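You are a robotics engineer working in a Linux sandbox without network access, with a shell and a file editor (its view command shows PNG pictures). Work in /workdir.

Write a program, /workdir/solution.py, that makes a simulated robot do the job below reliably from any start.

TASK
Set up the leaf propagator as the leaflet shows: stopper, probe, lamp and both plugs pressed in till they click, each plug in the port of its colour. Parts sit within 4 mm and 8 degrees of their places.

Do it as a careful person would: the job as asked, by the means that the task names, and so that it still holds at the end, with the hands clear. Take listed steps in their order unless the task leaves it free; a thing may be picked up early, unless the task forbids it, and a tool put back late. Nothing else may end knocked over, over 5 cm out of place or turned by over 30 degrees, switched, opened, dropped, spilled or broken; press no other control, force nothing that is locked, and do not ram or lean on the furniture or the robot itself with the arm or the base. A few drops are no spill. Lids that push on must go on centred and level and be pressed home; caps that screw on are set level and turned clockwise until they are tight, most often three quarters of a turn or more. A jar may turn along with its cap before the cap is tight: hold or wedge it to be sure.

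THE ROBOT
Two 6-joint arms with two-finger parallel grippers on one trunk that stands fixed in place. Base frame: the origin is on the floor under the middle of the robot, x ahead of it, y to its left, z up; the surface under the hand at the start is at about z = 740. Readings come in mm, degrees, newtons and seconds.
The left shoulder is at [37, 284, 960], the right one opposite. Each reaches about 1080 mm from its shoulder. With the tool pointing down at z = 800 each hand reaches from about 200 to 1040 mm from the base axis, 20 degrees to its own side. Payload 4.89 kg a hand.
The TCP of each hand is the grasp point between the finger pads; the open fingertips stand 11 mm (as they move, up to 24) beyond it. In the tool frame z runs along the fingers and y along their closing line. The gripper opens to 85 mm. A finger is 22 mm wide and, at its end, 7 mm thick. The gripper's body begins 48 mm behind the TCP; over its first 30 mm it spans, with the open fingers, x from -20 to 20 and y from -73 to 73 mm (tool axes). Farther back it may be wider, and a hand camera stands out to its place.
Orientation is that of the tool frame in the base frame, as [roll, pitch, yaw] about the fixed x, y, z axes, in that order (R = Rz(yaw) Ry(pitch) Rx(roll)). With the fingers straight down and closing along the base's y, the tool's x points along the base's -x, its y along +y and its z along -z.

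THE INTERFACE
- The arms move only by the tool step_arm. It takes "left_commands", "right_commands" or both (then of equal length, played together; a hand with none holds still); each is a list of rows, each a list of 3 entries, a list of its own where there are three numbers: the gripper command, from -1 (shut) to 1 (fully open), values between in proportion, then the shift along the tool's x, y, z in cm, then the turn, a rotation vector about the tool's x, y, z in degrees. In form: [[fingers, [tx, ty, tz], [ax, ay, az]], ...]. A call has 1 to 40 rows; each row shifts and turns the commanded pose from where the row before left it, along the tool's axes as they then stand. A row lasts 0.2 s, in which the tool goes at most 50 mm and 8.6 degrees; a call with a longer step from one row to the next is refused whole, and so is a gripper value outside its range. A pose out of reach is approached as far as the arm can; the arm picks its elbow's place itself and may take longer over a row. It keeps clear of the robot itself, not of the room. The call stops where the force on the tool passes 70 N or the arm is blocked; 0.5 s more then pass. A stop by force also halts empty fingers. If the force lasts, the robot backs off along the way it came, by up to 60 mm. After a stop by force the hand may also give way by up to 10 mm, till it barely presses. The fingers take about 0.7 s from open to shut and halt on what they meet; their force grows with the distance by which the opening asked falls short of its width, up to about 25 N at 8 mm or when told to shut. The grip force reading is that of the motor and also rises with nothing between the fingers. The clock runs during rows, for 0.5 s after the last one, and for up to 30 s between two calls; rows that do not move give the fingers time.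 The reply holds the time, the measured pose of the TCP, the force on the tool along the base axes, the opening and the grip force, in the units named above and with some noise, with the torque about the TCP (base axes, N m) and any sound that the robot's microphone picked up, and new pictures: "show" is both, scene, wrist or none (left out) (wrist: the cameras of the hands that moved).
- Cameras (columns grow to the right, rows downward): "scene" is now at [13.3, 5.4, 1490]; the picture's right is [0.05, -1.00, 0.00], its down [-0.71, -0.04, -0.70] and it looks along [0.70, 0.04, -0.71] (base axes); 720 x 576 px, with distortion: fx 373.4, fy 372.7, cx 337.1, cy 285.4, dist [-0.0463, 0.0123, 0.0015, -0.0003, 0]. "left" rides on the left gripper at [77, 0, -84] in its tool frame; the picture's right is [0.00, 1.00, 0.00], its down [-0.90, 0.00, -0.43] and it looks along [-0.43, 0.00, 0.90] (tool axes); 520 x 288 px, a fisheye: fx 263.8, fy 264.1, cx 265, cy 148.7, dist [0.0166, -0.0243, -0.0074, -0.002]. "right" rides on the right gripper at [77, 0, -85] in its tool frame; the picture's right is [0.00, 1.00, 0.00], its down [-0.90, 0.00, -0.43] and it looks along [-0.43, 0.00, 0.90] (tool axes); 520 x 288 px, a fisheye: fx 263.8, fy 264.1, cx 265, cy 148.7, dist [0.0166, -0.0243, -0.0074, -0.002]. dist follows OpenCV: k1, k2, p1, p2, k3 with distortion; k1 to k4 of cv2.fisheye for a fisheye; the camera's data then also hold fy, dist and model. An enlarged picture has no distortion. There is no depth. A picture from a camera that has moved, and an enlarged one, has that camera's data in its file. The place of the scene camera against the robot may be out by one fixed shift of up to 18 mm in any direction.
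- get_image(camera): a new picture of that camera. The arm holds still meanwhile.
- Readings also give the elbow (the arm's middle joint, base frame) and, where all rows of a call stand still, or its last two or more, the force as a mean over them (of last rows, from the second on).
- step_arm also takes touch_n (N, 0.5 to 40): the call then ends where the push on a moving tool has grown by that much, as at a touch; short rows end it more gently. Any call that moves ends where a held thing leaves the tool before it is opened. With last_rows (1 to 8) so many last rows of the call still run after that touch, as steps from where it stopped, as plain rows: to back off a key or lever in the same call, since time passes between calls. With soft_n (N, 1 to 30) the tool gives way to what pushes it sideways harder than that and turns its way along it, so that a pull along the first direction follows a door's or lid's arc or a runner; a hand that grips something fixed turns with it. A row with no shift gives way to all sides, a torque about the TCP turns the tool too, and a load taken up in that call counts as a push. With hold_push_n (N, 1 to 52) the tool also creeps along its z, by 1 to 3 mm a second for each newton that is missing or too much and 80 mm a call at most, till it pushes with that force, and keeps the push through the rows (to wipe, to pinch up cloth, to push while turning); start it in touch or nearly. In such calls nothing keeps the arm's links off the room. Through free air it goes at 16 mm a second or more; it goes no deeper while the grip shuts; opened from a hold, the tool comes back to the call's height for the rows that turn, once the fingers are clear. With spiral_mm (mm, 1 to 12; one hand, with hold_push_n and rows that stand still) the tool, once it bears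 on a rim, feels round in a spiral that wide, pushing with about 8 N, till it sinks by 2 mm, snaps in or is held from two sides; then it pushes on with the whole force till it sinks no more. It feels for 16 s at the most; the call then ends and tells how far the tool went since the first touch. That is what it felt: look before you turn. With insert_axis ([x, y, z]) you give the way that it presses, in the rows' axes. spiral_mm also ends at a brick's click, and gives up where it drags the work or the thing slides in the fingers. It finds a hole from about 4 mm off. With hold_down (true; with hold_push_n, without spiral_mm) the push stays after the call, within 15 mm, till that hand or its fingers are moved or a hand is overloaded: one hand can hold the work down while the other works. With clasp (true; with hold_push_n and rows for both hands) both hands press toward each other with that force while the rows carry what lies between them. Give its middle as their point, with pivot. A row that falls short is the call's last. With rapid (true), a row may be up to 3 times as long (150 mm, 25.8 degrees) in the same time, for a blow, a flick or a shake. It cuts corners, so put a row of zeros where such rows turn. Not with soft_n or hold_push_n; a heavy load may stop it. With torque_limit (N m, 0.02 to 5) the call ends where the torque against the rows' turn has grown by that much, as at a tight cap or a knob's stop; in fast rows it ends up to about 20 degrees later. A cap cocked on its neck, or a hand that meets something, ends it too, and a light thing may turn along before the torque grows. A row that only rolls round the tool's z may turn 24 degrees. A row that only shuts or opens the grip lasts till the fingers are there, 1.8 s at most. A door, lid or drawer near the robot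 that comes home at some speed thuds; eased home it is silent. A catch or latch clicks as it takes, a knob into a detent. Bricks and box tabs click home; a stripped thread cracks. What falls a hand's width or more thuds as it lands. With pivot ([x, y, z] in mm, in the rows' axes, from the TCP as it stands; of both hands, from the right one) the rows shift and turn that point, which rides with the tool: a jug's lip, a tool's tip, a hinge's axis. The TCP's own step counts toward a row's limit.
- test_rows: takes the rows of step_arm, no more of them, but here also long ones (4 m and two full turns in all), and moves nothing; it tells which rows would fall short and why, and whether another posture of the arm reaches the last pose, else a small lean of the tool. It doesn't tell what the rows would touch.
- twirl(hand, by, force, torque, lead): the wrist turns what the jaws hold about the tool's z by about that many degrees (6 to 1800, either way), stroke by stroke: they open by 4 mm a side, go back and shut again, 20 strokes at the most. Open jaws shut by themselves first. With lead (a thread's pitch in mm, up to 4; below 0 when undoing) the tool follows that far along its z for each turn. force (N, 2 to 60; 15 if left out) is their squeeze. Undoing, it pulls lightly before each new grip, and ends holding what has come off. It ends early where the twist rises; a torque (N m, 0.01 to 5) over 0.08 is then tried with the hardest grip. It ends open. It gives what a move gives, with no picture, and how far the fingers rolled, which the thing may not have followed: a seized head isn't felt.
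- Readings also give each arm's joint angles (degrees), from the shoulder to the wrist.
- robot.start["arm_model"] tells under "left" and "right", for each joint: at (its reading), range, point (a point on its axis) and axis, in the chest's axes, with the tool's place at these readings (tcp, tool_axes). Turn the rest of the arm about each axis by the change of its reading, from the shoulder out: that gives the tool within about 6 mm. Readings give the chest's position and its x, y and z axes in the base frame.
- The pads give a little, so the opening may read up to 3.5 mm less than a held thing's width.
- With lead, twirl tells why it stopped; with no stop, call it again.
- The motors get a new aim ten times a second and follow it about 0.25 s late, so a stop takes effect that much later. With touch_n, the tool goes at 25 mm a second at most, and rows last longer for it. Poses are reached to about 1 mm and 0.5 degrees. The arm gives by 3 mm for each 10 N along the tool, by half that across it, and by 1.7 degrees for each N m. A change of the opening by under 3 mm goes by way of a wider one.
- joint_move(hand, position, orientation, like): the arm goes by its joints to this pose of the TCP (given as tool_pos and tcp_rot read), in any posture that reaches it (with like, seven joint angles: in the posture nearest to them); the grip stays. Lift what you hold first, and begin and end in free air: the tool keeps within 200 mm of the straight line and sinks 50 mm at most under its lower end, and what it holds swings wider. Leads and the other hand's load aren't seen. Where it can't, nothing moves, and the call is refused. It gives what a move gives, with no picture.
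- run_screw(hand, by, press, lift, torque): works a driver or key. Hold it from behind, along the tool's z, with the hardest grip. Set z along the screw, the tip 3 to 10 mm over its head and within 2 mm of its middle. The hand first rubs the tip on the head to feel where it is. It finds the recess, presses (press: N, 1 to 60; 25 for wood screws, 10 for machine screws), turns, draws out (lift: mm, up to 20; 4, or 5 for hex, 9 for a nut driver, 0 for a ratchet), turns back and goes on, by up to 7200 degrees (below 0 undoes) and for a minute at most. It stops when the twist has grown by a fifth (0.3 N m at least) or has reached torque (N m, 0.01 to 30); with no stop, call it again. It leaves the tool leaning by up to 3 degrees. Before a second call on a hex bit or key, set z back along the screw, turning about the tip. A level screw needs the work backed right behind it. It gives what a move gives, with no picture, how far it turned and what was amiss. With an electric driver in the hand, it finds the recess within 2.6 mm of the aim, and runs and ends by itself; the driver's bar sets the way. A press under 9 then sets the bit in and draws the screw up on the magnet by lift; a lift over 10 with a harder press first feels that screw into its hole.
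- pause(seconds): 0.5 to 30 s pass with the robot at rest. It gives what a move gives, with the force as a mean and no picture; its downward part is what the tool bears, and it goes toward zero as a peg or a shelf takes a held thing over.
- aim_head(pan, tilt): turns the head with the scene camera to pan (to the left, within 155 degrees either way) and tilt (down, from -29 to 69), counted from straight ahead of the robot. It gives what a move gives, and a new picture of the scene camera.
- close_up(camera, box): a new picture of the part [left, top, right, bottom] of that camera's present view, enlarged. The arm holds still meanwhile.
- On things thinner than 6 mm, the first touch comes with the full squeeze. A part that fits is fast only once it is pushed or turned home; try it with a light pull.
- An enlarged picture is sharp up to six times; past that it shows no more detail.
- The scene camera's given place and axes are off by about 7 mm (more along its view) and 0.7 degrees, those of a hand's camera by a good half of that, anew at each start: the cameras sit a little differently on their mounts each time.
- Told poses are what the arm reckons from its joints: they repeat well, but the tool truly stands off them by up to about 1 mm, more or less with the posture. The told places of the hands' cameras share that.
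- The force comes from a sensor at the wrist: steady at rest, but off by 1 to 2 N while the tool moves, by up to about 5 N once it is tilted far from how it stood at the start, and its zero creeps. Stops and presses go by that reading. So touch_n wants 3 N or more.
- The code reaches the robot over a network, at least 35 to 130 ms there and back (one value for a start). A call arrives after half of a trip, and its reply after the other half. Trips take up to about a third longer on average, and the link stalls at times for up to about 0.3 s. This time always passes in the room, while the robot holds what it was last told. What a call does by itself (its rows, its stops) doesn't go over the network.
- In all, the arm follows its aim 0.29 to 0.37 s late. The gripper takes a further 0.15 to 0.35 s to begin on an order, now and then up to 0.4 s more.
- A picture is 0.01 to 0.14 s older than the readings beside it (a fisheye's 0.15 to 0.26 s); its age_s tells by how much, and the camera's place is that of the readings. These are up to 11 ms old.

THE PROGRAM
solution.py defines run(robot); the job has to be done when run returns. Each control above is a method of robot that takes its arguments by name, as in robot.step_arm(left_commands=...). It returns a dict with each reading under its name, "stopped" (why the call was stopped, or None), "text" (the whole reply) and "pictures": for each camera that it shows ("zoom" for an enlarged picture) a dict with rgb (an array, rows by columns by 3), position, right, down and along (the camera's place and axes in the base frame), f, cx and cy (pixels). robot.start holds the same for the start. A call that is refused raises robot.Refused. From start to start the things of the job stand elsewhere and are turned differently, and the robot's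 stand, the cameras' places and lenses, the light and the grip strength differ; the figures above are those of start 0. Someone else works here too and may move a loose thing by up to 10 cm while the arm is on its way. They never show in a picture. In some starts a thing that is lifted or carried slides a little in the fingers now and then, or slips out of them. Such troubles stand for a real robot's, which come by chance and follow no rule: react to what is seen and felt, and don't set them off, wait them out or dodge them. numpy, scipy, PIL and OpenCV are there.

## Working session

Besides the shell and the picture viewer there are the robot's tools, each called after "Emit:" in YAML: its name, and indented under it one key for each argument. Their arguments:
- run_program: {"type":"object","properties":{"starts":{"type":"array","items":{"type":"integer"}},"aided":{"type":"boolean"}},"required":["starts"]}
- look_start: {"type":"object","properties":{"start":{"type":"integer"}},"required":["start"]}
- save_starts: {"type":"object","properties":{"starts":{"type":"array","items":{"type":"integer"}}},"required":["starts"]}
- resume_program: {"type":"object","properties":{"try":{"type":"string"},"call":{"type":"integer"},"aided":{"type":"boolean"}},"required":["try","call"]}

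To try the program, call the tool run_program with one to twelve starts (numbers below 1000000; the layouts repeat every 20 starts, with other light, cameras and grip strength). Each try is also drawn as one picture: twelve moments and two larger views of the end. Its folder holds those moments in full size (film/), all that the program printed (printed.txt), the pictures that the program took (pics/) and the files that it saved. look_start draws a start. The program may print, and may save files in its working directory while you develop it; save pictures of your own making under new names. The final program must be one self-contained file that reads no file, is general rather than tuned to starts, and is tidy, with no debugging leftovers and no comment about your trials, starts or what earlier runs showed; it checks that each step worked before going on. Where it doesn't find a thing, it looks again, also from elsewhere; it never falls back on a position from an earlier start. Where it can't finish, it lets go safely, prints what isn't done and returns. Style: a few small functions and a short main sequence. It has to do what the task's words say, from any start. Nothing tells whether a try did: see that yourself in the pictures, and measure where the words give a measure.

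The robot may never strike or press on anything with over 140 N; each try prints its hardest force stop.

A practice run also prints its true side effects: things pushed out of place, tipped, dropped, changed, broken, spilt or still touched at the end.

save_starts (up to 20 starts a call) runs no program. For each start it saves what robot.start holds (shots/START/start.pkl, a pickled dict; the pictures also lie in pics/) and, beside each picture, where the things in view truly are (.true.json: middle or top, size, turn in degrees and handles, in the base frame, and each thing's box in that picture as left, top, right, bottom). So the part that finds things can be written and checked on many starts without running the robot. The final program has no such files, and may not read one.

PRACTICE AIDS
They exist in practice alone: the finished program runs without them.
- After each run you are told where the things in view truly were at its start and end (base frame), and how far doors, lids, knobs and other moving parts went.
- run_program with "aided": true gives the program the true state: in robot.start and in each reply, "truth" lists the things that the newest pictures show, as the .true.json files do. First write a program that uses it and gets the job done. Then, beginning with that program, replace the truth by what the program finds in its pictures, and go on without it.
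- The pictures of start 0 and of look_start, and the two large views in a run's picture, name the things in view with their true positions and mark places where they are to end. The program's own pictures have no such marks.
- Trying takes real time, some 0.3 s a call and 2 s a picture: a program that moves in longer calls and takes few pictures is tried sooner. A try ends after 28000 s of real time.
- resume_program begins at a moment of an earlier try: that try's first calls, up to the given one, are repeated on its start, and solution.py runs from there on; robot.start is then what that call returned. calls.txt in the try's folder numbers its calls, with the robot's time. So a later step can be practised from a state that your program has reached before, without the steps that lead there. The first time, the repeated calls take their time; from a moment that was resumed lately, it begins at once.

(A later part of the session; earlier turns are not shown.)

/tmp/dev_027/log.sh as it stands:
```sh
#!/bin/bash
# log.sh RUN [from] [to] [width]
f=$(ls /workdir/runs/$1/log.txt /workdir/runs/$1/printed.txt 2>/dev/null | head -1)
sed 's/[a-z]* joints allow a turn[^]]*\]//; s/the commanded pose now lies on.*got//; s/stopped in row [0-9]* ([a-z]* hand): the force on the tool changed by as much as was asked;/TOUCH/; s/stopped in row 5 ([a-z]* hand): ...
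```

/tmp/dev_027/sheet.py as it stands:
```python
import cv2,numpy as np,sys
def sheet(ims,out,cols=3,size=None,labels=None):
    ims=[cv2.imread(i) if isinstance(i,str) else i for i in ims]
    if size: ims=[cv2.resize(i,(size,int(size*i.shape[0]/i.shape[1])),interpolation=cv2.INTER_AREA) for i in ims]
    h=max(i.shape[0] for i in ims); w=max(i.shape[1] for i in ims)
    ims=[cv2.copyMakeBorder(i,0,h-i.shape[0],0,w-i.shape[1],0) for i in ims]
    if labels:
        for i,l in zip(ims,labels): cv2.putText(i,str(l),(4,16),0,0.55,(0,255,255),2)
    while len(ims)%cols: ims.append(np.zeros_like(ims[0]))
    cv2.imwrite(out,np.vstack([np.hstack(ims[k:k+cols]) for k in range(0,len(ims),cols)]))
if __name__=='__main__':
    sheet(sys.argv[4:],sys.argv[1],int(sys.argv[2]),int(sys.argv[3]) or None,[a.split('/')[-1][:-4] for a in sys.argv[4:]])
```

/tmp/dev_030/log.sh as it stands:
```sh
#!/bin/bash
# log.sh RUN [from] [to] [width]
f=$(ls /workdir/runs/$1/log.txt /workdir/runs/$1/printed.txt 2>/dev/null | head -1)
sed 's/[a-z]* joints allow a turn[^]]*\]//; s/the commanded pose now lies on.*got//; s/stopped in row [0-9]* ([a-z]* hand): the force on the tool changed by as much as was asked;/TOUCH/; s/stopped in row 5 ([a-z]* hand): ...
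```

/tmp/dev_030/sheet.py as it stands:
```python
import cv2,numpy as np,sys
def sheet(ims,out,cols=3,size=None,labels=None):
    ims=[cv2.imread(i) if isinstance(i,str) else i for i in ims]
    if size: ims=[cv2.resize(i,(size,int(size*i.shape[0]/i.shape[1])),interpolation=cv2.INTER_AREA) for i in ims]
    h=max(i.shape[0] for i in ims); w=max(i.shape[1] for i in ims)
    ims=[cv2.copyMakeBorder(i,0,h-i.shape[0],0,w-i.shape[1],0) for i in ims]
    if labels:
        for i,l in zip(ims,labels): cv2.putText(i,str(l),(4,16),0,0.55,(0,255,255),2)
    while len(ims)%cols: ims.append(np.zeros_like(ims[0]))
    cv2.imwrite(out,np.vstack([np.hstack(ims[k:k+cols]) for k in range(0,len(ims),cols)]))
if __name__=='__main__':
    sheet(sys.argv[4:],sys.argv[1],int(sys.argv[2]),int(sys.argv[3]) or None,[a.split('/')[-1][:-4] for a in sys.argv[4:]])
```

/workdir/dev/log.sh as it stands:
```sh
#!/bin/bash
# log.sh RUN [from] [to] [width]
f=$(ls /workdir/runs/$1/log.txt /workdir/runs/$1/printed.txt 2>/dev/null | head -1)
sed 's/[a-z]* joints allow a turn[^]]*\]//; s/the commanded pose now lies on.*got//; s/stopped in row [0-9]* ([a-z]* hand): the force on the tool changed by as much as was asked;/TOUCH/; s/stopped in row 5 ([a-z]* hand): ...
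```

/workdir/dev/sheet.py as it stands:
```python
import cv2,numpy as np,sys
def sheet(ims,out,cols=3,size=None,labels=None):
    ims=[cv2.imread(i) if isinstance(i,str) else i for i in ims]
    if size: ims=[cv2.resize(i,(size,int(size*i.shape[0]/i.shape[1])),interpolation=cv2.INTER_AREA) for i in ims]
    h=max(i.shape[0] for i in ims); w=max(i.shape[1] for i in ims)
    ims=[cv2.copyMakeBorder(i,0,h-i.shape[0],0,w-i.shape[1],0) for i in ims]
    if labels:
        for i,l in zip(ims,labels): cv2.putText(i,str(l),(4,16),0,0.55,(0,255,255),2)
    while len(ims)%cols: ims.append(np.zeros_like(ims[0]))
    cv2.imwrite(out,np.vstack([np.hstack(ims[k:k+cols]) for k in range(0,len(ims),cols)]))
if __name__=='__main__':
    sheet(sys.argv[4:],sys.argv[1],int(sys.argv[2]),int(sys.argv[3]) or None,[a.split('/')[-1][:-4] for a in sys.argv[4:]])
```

Emit:
run_program:
  starts: [176,179,163,167,161,162]

```text
start 176: the program did not end by itself; ended at 575 s after 277 calls; force stops 0; side effects: the physics blew up; pressed on chair with the arm or base; picture: runs/031_start176/film.png
truly, at the start (base frame, mm): cell grid middle [945.0, -52.0, 750.0], turned -102.0 degrees; leaf cutting cell middle [634.0, 428.0, 765.0], turned 71.0 degrees; leaf cutting cell middle [575.0, 297.0, 765.0], turned -21.0 degrees; leaf cutting cell middle [939.0, 77.0, 765.0], turned -101.0 degrees; leaf cutting cell middle [714.0, 451.0, 765.0], turned -162.0 degrees; clear dome middle [749.0, 260.0, 780.0], turned -81.0 degrees; vent stopper middle [832.0, -498.0, 774.0], turned -95.0 degrees; blue probe middle [866.0, -175.0, 748.0], turned 50.0 degrees; grow lamp middle [779.0, -262.0, 835.0], turned -95.0 degrees; yellow plug middle [812.0, -335.0, 779.0],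 turned -95.0 degrees; blue plug middle [801.0, -455.0, 779.0], turned -95.0 degrees; lamp lead middle [725.0, -300.0, 755.0]; probe lead middle [759.0, -314.0, 752.0]; parts block middle [820.0, -379.0, 756.0], turned -95.0 degrees; propagator base middle [749.0, -15.0, 755.0], turned -90.0 degrees

start 179: the program ran to its end; ended at 653 s after 287 calls; force stops 0; side effects: none; picture: runs/031_start179/film.png
truly, at the start (base frame, mm): cell grid middle [913.0, 64.0, 750.0], turned 139.0 degrees; leaf cutting cell middle [688.0, 239.0, 765.0], turned -128.0 degrees; leaf cutting cell middle [480.0, 410.0, 765.0], turned -102.0 degrees; leaf cutting cell middle [486.0, 148.0, 765.0], turned -157.0 degrees; leaf cutting cell middle [793.0, -45.0, 765.0], turned -178.0 degrees; clear dome middle [696.0, 410.0, 780.0], turned -129.0 degrees; vent stopper middle [761.0, -420.0, 774.0], turned -79.0 degrees; blue probe middle [760.0, -492.0, 748.0], turned -96.0 degrees; grow lamp middle [645.0, -209.0, 835.0], turned -79.0 degrees; yellow plug middle [697.0, -270.0, 779.0], turned -79.0 degrees; blue plug middle [720.0, -388.0, 779.0], turned -79.0 degrees; lamp lead middle [604.0, -260.0, 755.0]; propagator base middle [649.0, -15.0, 755.0], turned -90.0 degrees; parts block middle [717.0, -309.0, 756.0], turned -79.0 degrees
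truly, at the end (base frame, mm): cell grid middle [635.0, 20.0, 762.0], turned -180.0 degrees; leaf cutting cell middle [604.0, -11.0, 777.0], turned -179.0 degrees; leaf cutting cell middle [667.0, 51.0, 777.0], turned -90.0 degrees; leaf cutting cell middle [667.0, -11.0, 777.0], turned 180.0 degrees; leaf cutting cell middle [604.0, 51.0, 777.0], turned -180.0 degrees; clear dome middle [634.0, 19.0, 802.0], turned -90.0 degrees; vent stopper middle [635.0, 59.0, 835.0], turned -83.0 degrees; blue probe middle [634.0, -21.0, 835.0], turned 176.0 degrees; grow lamp middle [667.0, 20.0, 835.0], turned -90.0 degrees; yellow plug middle [680.0, -93.0, 776.0], turned -140.0 degrees; blue plug middle [605.0, -93.0, 777.0], turned -178.0 degrees
287 Not done: nothing

start 163: the program ran to its end; ended at 1047 s after 442 calls; force stops 0; side effects: none; picture: runs/031_start163/film.png
truly, at the start (base frame, mm): cell grid middle [866.0, -31.0, 750.0], turned 122.0 degrees; leaf cutting cell middle [614.0, 107.0, 765.0], turned 103.0 degrees; leaf cutting cell middle [734.0, 113.0, 765.0], turned 43.0 degrees; leaf cutting cell middle [768.0, 227.0, 765.0], turned 20.0 degrees; leaf cutting cell middle [902.0, 151.0, 765.0], turned -99.0 degrees; clear dome middle [420.0, 373.0, 780.0], turned -96.0 degrees; vent stopper middle [782.0, -490.0, 774.0], turned -90.0 degrees; blue probe middle [776.0, -122.0, 748.0], turned 7.0 degrees; grow lamp middle [709.0, -260.0, 835.0], turned -90.0 degrees; yellow plug middle [748.0, -330.0, 779.0], turned -90.0 degrees; blue plug middle [832.0, -123.0, 747.0], turned 7.0 degrees; lamp lead middle [658.0, -303.0, 755.0]; propagator base middle [649.0, -65.0, 755.0], turned -90.0 degrees
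truly, at the end (base frame, mm): cell grid middle [635.0, -30.0, 762.0], turned 90.0 degrees; leaf cutting cell middle [605.0, 2.0, 777.0], turned 90.0 degrees; leaf cutting cell middle [605.0, -61.0, 777.0], turned 0.0 degrees; leaf cutting cell middle [667.0, -61.0, 777.0], turned 0.0 degrees; leaf cutting cell middle [667.0, 1.0, 777.0], turned -90.0 degrees; clear dome middle [635.0, -30.0, 802.0], turned -90.0 degrees; vent stopper middle [635.0, 10.0, 835.0], turned -76.0 degrees; blue probe middle [635.0, -70.0, 835.0], turned 85.0 degrees; grow lamp middle [667.0, -30.0, 835.0], turned -90.0 degrees; yellow plug middle [680.0, -143.0, 776.0], turned -47.0 degrees; blue plug middle [605.0, -143.0, 777.0], turned 67.0 degrees
52 Trying again: the right hand fell short: stopped in row 5 (right hand)
216 Trying again: the probe has its lead in the fingers' way
245 Trying again: the probe has its lead in the fingers' way
301 Trying again: the blue plug has its lead in the fingers' way
326 Trying again: no clear way for the left hand
348 Trying again: the blue plug is not where it was
379 Trying again: the blue plug has its lead in the fingers' way
396 Trying again: the left hand fell short: stopped in row 4 (left hand): 
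442 Not done: nothing

start 167: the program ran to its end; ended at 5749 s after 2421 calls; force stops 0; side effects: none; picture: runs/031_start167/film.png
truly, at the start (base frame, mm): cell grid middle [845.0, 237.0, 750.0], turned 110.0 degrees; leaf cutting cell middle [546.0, 544.0, 765.0], turned 69.0 degrees; leaf cutting cell middle [435.0, 344.0, 765.0], turned -106.0 degrees; leaf cutting cell middle [423.0, 97.0, 765.0], turned -16.0 degrees; leaf cutting cell middle [596.0, 230.0, 765.0], turned -25.0 degrees; clear dome middle [801.0, 469.0, 780.0], turned 23.0 degrees; vent stopper middle [714.0, -405.0, 774.0], turned -93.0 degrees; blue probe middle [780.0, -27.0, 748.0], turned -157.0 degrees; grow lamp middle [655.0, -171.0, 835.0], turned -93.0 degrees; yellow plug middle [690.0, -243.0, 779.0], turned -93.0 degrees; blue plug middle [683.0, -363.0, 779.0], turned -93.0 degrees; lamp lead middle [602.0, -210.0, 755.0]; probe lead middle [669.0, -189.0, 755.0]; propagator base middle [599.0, 35.0, 755.0], turned -90.0 degrees; parts block middle [700.0, -286.0, 756.0], turned -93.0 degrees
truly, at the end (base frame, mm): cell grid middle [585.0, 70.0, 762.0], turned 90.0 degrees; leaf cutting cell middle [554.0, 39.0, 777.0], turned 0.0 degrees; leaf cutting cell middle [617.0, 40.0, 777.0], turned -90.0 degrees; leaf cutting cell middle [616.0, 101.0, 777.0], turned 0.0 degrees; leaf cutting cell middle [554.0, 101.0, 777.0], turned 0.0 degrees; clear dome middle [586.0, 69.0, 802.0], turned -90.0 degrees; vent stopper middle [586.0, 109.0, 835.0], turned -99.0 degrees; blue probe middle [586.0, 29.0, 835.0], turned -157.0 degrees; grow lamp middle [694.0, -169.0, 765.0], turned -92.0 degrees; yellow plug middle [690.0, -243.0, 779.0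], turned -93.0 degrees; blue plug middle [686.0, -303.0, 779.0], turned -105.0 degrees
103 Trying again: the left hand fell short: stopped in row 8 (left hand): 
273 Trying again: the right hand fell short: stopped in row 1 (right hand)
362 Trying again: the lamp is nowhere to be seen
439 Trying again: the lamp is nowhere to be seen
520 Trying again: the lamp is nowhere to be seen
588 Trying again: the lamp is nowhere to be seen
664 Trying again: the lamp is nowhere to be seen
736 Trying again: the lamp is nowhere to be seen
823 Trying again: the lamp is nowhere to be seen
907 Trying again: the lamp is nowhere to be seen
987 Trying again: the lamp is nowhere to be seen
1062 Trying again: the lamp is nowhere to be seen
1140 Trying again: the lamp is nowhere to be seen
1218 Trying again: the lamp is nowhere to be seen
1286 Trying again: the lamp is nowhere to be seen
1368 Trying again: the lamp is nowhere to be seen
1444 Trying again: the lamp is nowhere to be seen
1453 Trying again: the lamp is not where it was
1465 Trying again: the lamp is not where it was
1554 Trying again: the lamp is nowhere to be seen
1644 Trying again: the lamp is nowhere to be seen
1720 Trying again: the lamp is nowhere to be seen
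1800 Trying again: the lamp is nowhere to be seen
1882 Trying again: the lamp is nowhere to be seen
1970 Trying again: the lamp is nowhere to be seen
2057 Trying again: the lamp is nowhere to be seen
2136 Trying again: the lamp is nowhere to be seen
2191 Trying again: the lamp is not where it was
2276 Trying again: the lamp is nowhere to be seen
2351 Trying again: the lamp is nowhere to be seen
2420 Trying again: the lamp is nowhere to be seen
2420 Stopped: the lamp could not be put in its place
2421 Not done: lamp, blue plug, yellow plug

start 161: the program ran to its end; ended at 728 s after 342 calls; force stops 0; side effects: none; picture: runs/031_start161/film.png
truly, at the start (base frame, mm): cell grid middle [862.0, 210.0, 750.0], turned -107.0 degrees; leaf cutting cell middle [608.0, 358.0, 765.0], turned 68.0 degrees; leaf cutting cell middle [737.0, 153.0, 765.0], turned 96.0 degrees; leaf cutting cell middle [590.0, 261.0, 765.0], turned 114.0 degrees; leaf cutting cell middle [374.0, 95.0, 765.0], turned 163.0 degrees; clear dome middle [820.0, 465.0, 780.0], turned -16.0 degrees; vent stopper middle [750.0, -475.0, 774.0], turned -76.0 degrees; blue probe middle [732.0, -554.0, 748.0], turned -102.0 degrees; grow lamp middle [623.0, -270.0, 835.0], turned -76.0 degrees; yellow plug middle [678.0, -328.0, 779.0], turned -76.0 degrees; blue plug middle [707.0, -445.0, 779.0], turned -76.0 degrees; lamp lead middle [584.0, -324.0, 755.0]; parts block middle [700.0, -367.0, 756.0], turned -76.0 degrees; probe lead middle [632.0, -549.0, 758.0]; propagator base middle [649.0, -15.0, 755.0], turned -90.0 degrees
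truly, at the end (base frame, mm): cell grid middle [635.0, 20.0, 762.0], turned -90.0 degrees; leaf cutting cell middle [666.0, 52.0, 777.0], turned 90.0 degrees; leaf cutting cell middle [666.0, -11.0, 777.0], turned 90.0 degrees; leaf cutting cell middle [604.0, -11.0, 777.0], turned 90.0 degrees; leaf cutting cell middle [604.0, 51.0, 777.0], turned 179.0 degrees; clear dome middle [634.0, 20.0, 802.0], turned -90.0 degrees; vent stopper middle [634.0, 60.0, 835.0], turned -102.0 degrees; blue probe middle [634.0, -20.0, 835.0], turned 157.0 degrees; grow lamp middle [667.0, 20.0, 835.0], turned -90.0 degrees; yellow plug middle [680.0, -93.0, 777.0], turned 122.0 degrees; blue plug middle [605.0, -93.0, 777.0], turned -162.0 degrees
232 Trying again: the probe has its lead in the fingers' way
342 Not done: nothing

start 162: the program ran to its end; ended at 990 s after 429 calls; force stops 0; side effects: none; picture: runs/031_start162/film.png
truly, at the start (base frame, mm): cell grid middle [826.0, 122.0, 750.0], turned 138.0 degrees; leaf cutting cell middle [354.0, 417.0, 765.0], turned 166.0 degrees; leaf cutting cell middle [564.0, 379.0, 765.0], turned 66.0 degrees; leaf cutting cell middle [408.0, 138.0, 765.0], turned 42.0 degrees; leaf cutting cell middle [339.0, 238.0, 765.0], turned -164.0 degrees; clear dome middle [802.0, 365.0, 780.0], turned 86.0 degrees; vent stopper middle [677.0, -442.0, 774.0], turned -87.0 degrees; blue probe middle [671.0, -108.0, 749.0], turned 74.0 degrees; grow lamp middle [591.0, -217.0, 835.0], turned -87.0 degrees; yellow plug middle [634.0, -284.0, 779.0], turned -87.0 degrees; blue plug middle [641.0, -404.0, 779.0], turned -87.0 degrees; probe lead middle [647.0, -269.0, 778.0]; parts block middle [649.0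, -326.0, 756.0], turned -87.0 degrees; propagator leaflet middle [853.0, -265.0, 873.0], turned -96.0 degrees; lamp lead middle [543.0, -262.0, 755.0]; propagator base middle [599.0, 35.0, 755.0], turned -90.0 degrees
truly, at the end (base frame, mm): cell grid middle [585.0, 70.0, 762.0], turned 180.0 degrees; leaf cutting cell middle [615.0, 102.0, 777.0], turned 179.0 degrees; leaf cutting cell middle [554.0, 102.0, 777.0], turned 89.0 degrees; leaf cutting cell middle [615.0, 39.0, 777.0], turned 90.0 degrees; leaf cutting cell middle [553.0, 40.0, 777.0], turned 180.0 degrees; clear dome middle [586.0, 70.0, 802.0], turned -90.0 degrees; vent stopper middle [585.0, 110.0, 835.0], turned 78.0 degrees; blue probe middle [586.0, 30.0, 835.0], turned 81.0 degrees; grow lamp middle [617.0, 70.0, 835.0], turned -90.0 degrees; yellow plug middle [630.0, -43.0, 776.0], turned -129.0 degrees; blue plug middle [555.0, -43.0, 777.0], turned -48.0 degrees; parts block middle [649.0, -326.0, 756.0], turned -87.0 degrees
73 Trying again: the left hand fell short: stopped in row 6 (left hand): 
221 Trying again: the right hand fell short: stopped in row 33 (right hand
268 Trying again: the fingers did not close on the stopper
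429 Not done: nothing
```

```bash
cd /workdir/dev; ./log.sh 031_start176 215 280 220; tail -5 ../runs/031_start176/log.txt | cut -c1-400; tail -4 ../runs/031_start176/calls.txt | cut -c1-600; echo; ./log.sh 031_start167 240 300 220
```

```text
[217 917s] see dome True 0.91 [735.5 20.6 762.2] yaw -90.2 tilt 0.5 
[217 917s] === install stopper
[221 931s] see stopper True 0.90 [ 830.5 -496. 772.8] yaw 108.1 tilt 0.7 
[221 933s] plan stopper right roll 104>103 lean 20>20 open 38.8 [735.1 60.5 833.3] yaw 149.8 tilt 0.5
[225 946s] confirm stopper 0.91 moved [ 1.2 -0.9 -1.1] tilt 0 
[229 957s] confirm stopper 0.80 moved [ 0. -0.1 -0.1] tilt 0 
[234 991s] aim stopper 0.54 held moved [-0.2 0. -0.2] [-0. -0.2 0. ] holder 0.85 moved [-0.4 0.9 -0.1] 
[236 1002s] right 11 {'touch_n': 4} [731.5 68.6 862.2] F [ 0. -0.4 3.4] w 18.8 | heard: snap
[238 1008s] === install probe
[241 1018s] see probe False 0.10 [ 888.5 -191.4 748. ] yaw -45.5 tilt 78.2 
[243 1023s] see probe True 0.52 [ 886.8 -188.1 747.8] yaw -39.4 tilt 89.6 
[245 1028s] see probe True 0.85 [ 862.5 -172.4 747.8] yaw 137.1 tilt 83.5 
[245 1028s] plan probe None
[245 1029s] plan probe right roll 130>-76 lean 7>0 open 62 [ 529.6 -174.6 748. ] yaw 0.0 tilt 90.0
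[249 1040s] confirm probe 0.88 moved [ 1.1 -0.3 0.6] tilt 78 
[253 1050s] confirm probe 0.98 moved [-0.1 0.2 0.3] tilt 79 
[256 1074s] right 4 {'touch_n': 14} [ 861.2 -177.8 880.2] F [ 0.1 -0.1 -1. ] w 54.1 | 
[257 1151s] right 40 {'touch_n': 14} [ 532.6 -169.8 878.4] F [ 0.8 0.1 -0.8] w 54.1 | 
[258 1157s] right 4 {'touch_n': 14} [ 526.4 -170.1 878.1] F [0.3 0.1 0.2] w 54.1 | 
[259 1170s] right 4 {'touch_n': 14} [ 526.6 -168. 817.7] F [0.7 0.3 0.1] w 54.1 | 
[261 1193s] right 21 {'touch_n': 4} [ 527.1 -168.3 765.8] F [ 0.1 -0.5 1.7] w 54.1 | TOUCH 
[266 1217s] see probe True 0.82 [ 524.6 -179.7 748. ] yaw 156.4 tilt 90.4 
[266 1219s] plan probe right roll -135>-139 lean 35>55 open 24 [734.6 -18.6 833.1] yaw -50.0 tilt 0.4
[270 1236s] confirm probe 0.84 moved [-0. -0.3 0.2] tilt 90 
[274 1248s] confirm probe 0.75 moved [-0.3 0.1 0. ] tilt 89 
[277 1317s] right 16 {'touch_n': 14} [-240.7 1129.9 71.6] F [ 145471. -382025.3 213657.4] w 0.0 | stopped in row 1: the simulation cannot go on
[272 1244s] right 5 {'touch_n': 6} [ 494.5 -168.   766.5] F [-0.2 -0.2 -0.1] w 23.8 | 
[274 1248s] confirm probe 0.75 moved [-0.3  0.1  0. ] tilt 89 
[275 1253s] right 1  [ 494.4 -168.   766.5] F [ 0.  -0.3  0.8] w 15.5 | 
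[276 1263s] right 8  [ 494.9 -168.3  820.6] F [ 1.   0.1 -0.9] w 15.5 | 
[277 1317s] right 16 {'touch_n': 14} [-240.7 1129.9   71.6] F [ 145471.  -382025.3  213657.4] w 0.0 | stopped in row 1: the simulation cannot go on; the commanded pose is now the measured one
274 560.9 s close_up
275 562.7 s step_arm
276 565.0 s step_arm
277 575.1 s step_arm

[243 1038s] confirm probe 0.88 moved [ 0.2 0.1 -0.2] tilt 78 
[247 1047s] confirm probe 0.89 moved [ 0.1 0.1 -0. ] tilt 78 
[250 1119s] right 27 {'touch_n': 14} [579.5 14.4 924.2] F [-0.9 1.2 -1.2] w 16.1 | 
[252 1124s] aim probe 0.69 held moved [-0. -0.6 -0.1] [ 0.7 0.1 -1. ] holder 0.74 moved [-0.4 -1.4 -0.2] 
[254 1154s] right 18 {'touch_n': 4} [578.3 11.2 877.4] F [-0.9 1.1 -2.3] w 16.1 | TOUCH 
[255 1171s] right 14 {'touch_n': 15} [579.1 11.2 870.5] F [-2.1 1.3 8. ] w 16.1 | heard: snap
[257 1184s] === install lamp
[260 1194s] see lamp True 0.93 [ 715.7 -175.2 771.4] yaw -93.2 tilt 2.0 
[260 1194s] plan lamp right roll 13>29 lean 2>0 open 42 [674.6 69.6 769.8] yaw -90.0 tilt 0.0
[264 1207s] confirm lamp 0.91 moved [ 0.2 0.2 -0.2] tilt 2 
[268 1217s] confirm lamp 1.00 moved [0.8 0.9 0.5] tilt 2 
[271 1241s] right 11 {'touch_n': 14} [ 716. -174.3 967. ] F [-0.1 0.5 -1. ] w 0.0 | stopped in row 1 (right hand): the held thing left the tool
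[273 1246s] Trying again: the right hand fell short: stopped in row 1 (right hand): the held thing left the tool
[275 1250s] see lamp False 0.03 [ 715.1 -174.5 740. ] yaw -93.4 tilt 1.8 
[277 1255s] see lamp False 0.04 [ 715.1 -174.5 740. ] yaw -93.4 tilt 1.8 
[280 1266s] see lamp False 0.01 [ 715.1 -174.5 740. ] yaw -93.4 tilt 1.8 
[282 1272s] see lamp False 0.00 [ 715.1 -174.5 740. ] yaw -93.4 tilt 1.8 
[288 1309s] see lamp False 0.00 [ 564.3 -325. 763.7] yaw -150.8 tilt 79.5 
[290 1317s] see lamp True 0.65 [ 580.4 -200.9 913.4] yaw -82.4 tilt 167.8 
[292 1324s] see lamp False 0.47 [ 580.4 -200.9 913.4] yaw -82.4 tilt 167.8 
[300 1356s] see lamp False 0.05 [ 599.6 -171.1 760.2] yaw -107.8 tilt 2.2 
```

View /workdir/runs/031_start176/film.png

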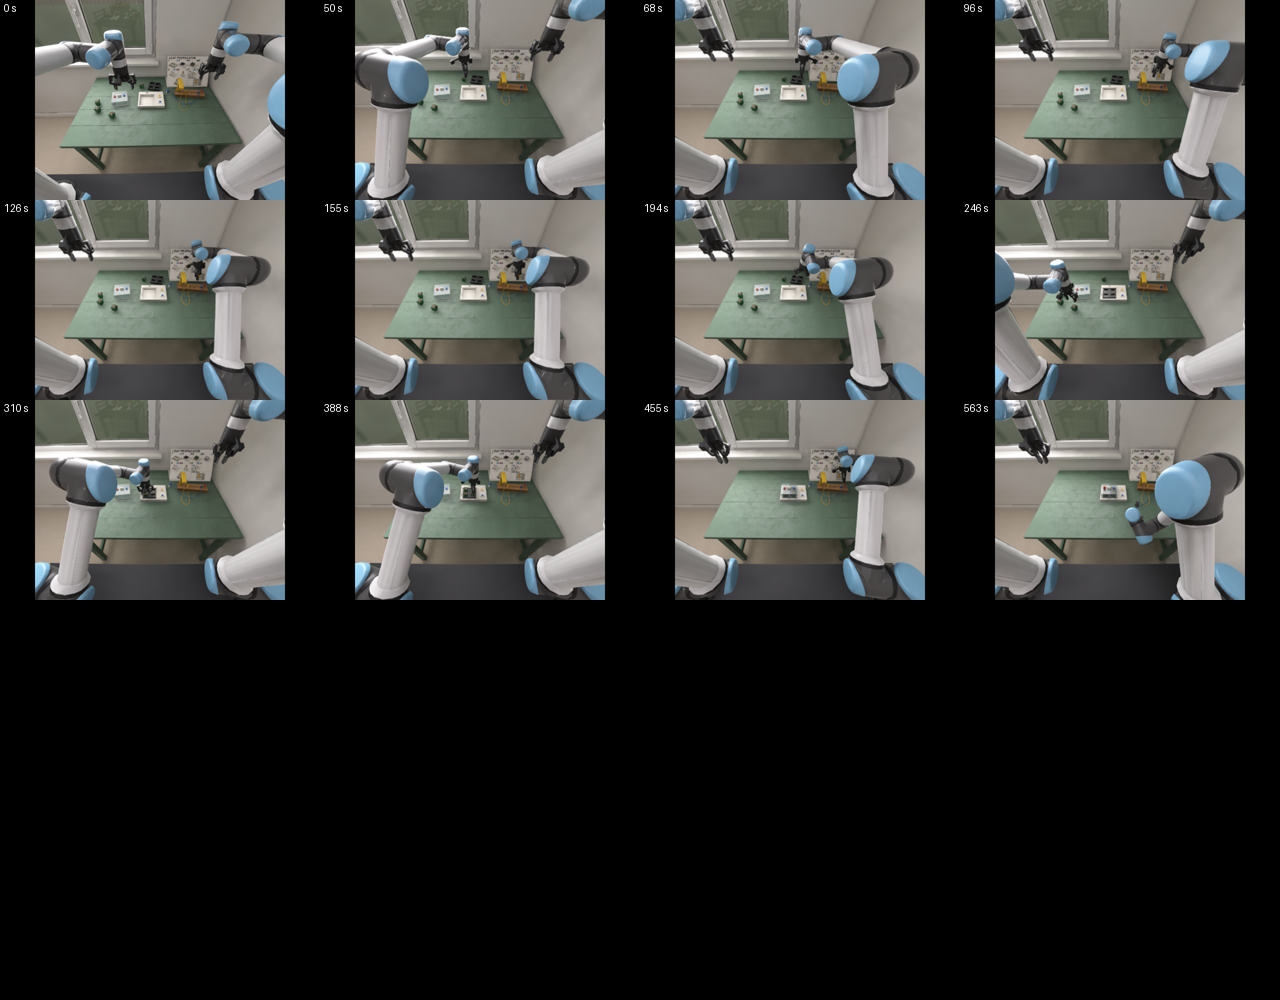

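```bash
cd /workdir/dev; export OMP_NUM_THREADS=1; r=../runs/031_start176; q=../runs/031_start167; python sheet.py /tmp/a.png 4 400 $r/d245.jpg $r/d253.jpg $r/d266.jpg $r/d270.jpg $r/d274.jpg $q/d275.jpg $q/d277.jpg $q/d280.jpg $q/d282.jpg $q/d288.jpg $q/d290.jpg $q/d292.jpg $q/d300.jpg $(ls $q/d3[0-2]*.jpg | sed -n 2,4p); grep "see lamp" $q/log.txt | awk '$6>0.45' | cut -c1-90 | head -30
```

```text
[31 177s] see lamp True 0.96 [ 716.2 -174.9  771.6] yaw -93.3 tilt 2.1 
[260 1194s] see lamp True 0.93 [ 715.7 -175.2  771.4] yaw -93.2 tilt 2.0 
[290 1317s] see lamp True 0.65 [ 580.4 -200.9  913.4] yaw -82.4 tilt 167.8 
[292 1324s] see lamp False 0.47 [ 580.4 -200.9  913.4] yaw -82.4 tilt 167.8 
[381 1699s] see lamp True 0.50 [ 592.2 -167.4  761.4] yaw -92.9 tilt 10.7 
[406 1820s] see lamp True 0.55 [ 768.3 -187.8  781.9] yaw 84.1 tilt 90.9 
[745 3229s] see lamp True 0.65 [ 573.9 -203.8  928.3] yaw -88.2 tilt 167.0 
[747 3233s] see lamp False 0.54 [ 573.9 -203.8  928.3] yaw -88.2 tilt 167.0 
[861 3661s] see lamp True 0.51 [ 603.4 -157.7  760.9] yaw -117.5 tilt 28.6 
[954 4009s] see lamp True 0.78 [ 588.1 -180.9  936.5] yaw -104.5 tilt 171.4 
[956 4013s] see lamp False 0.54 [ 588.1 -180.9  936.5] yaw -104.5 tilt 171.4 
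[1159 4581s] see lamp True 0.49 [ 593.5 -169.7  761.9] yaw -92.9 tilt 9.9 
[1335 5024s] see lamp True 0.80 [ 587.4 -182.9  936.6] yaw -104.0 tilt 171.2 
[1337 5027s] see lamp False 0.62 [ 587.4 -182.9  936.6] yaw -104.0 tilt 171.2 
[1448 5320s] see lamp True 0.50 [ 609.6 -168.7  762.4] yaw -93.0 tilt 11.7 
[1461 5353s] see lamp True 0.56 [ 630.4 -180.9  760.6] yaw -110.5 tilt 2.9 
[1687 5935s] see lamp True 0.81 [ 588.9 -183.1  934.1] yaw -104.1 tilt 170.7 
[1689 5938s] see lamp False 0.57 [ 588.9 -183.1  934.1] yaw -104.1 tilt 170.7 
[1767 6146s] see lamp True 0.46 [ 630.4 -167.7  761. ] yaw -92.5 tilt 13.7 
[1819 6281s] see lamp True 0.66 [ 544.8 -196.   898.4] yaw -93.5 tilt 161.8 
[1821 6284s] see lamp False 0.50 [ 544.8 -196.   898.4] yaw -93.5 tilt 161.8 
[1989 6715s] see lamp True 0.73 [ 547.9 -195.1  893.3] yaw -92.9 tilt 157.9 
[1991 6718s] see lamp False 0.53 [ 547.9 -195.1  893.3] yaw -92.9 tilt 157.9 
[2076 6937s] see lamp True 0.50 [ 532.7 -192.   884.4] yaw -90.7 tilt 152.0 
[2078 6940s] see lamp False 0.47 [ 532.7 -192.   884.4] yaw -90.7 tilt 152.0 
[2142 7127s] see lamp True 0.59 [ 554.  -195.1  900.2] yaw -94.4 tilt 163.5 
[2185 7252s] see lamp True 0.46 [ 584.3 -163.3  761. ] yaw -104.1 tilt 18.2 
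[2187 7256s] see lamp True 0.48 [ 589.7 -166.6  761.1] yaw -104.0 tilt 16.1 
[2318 7651s] see lamp True 0.55 [ 600.5 -172.5  760.7] yaw -102.8 tilt 14.4 
```

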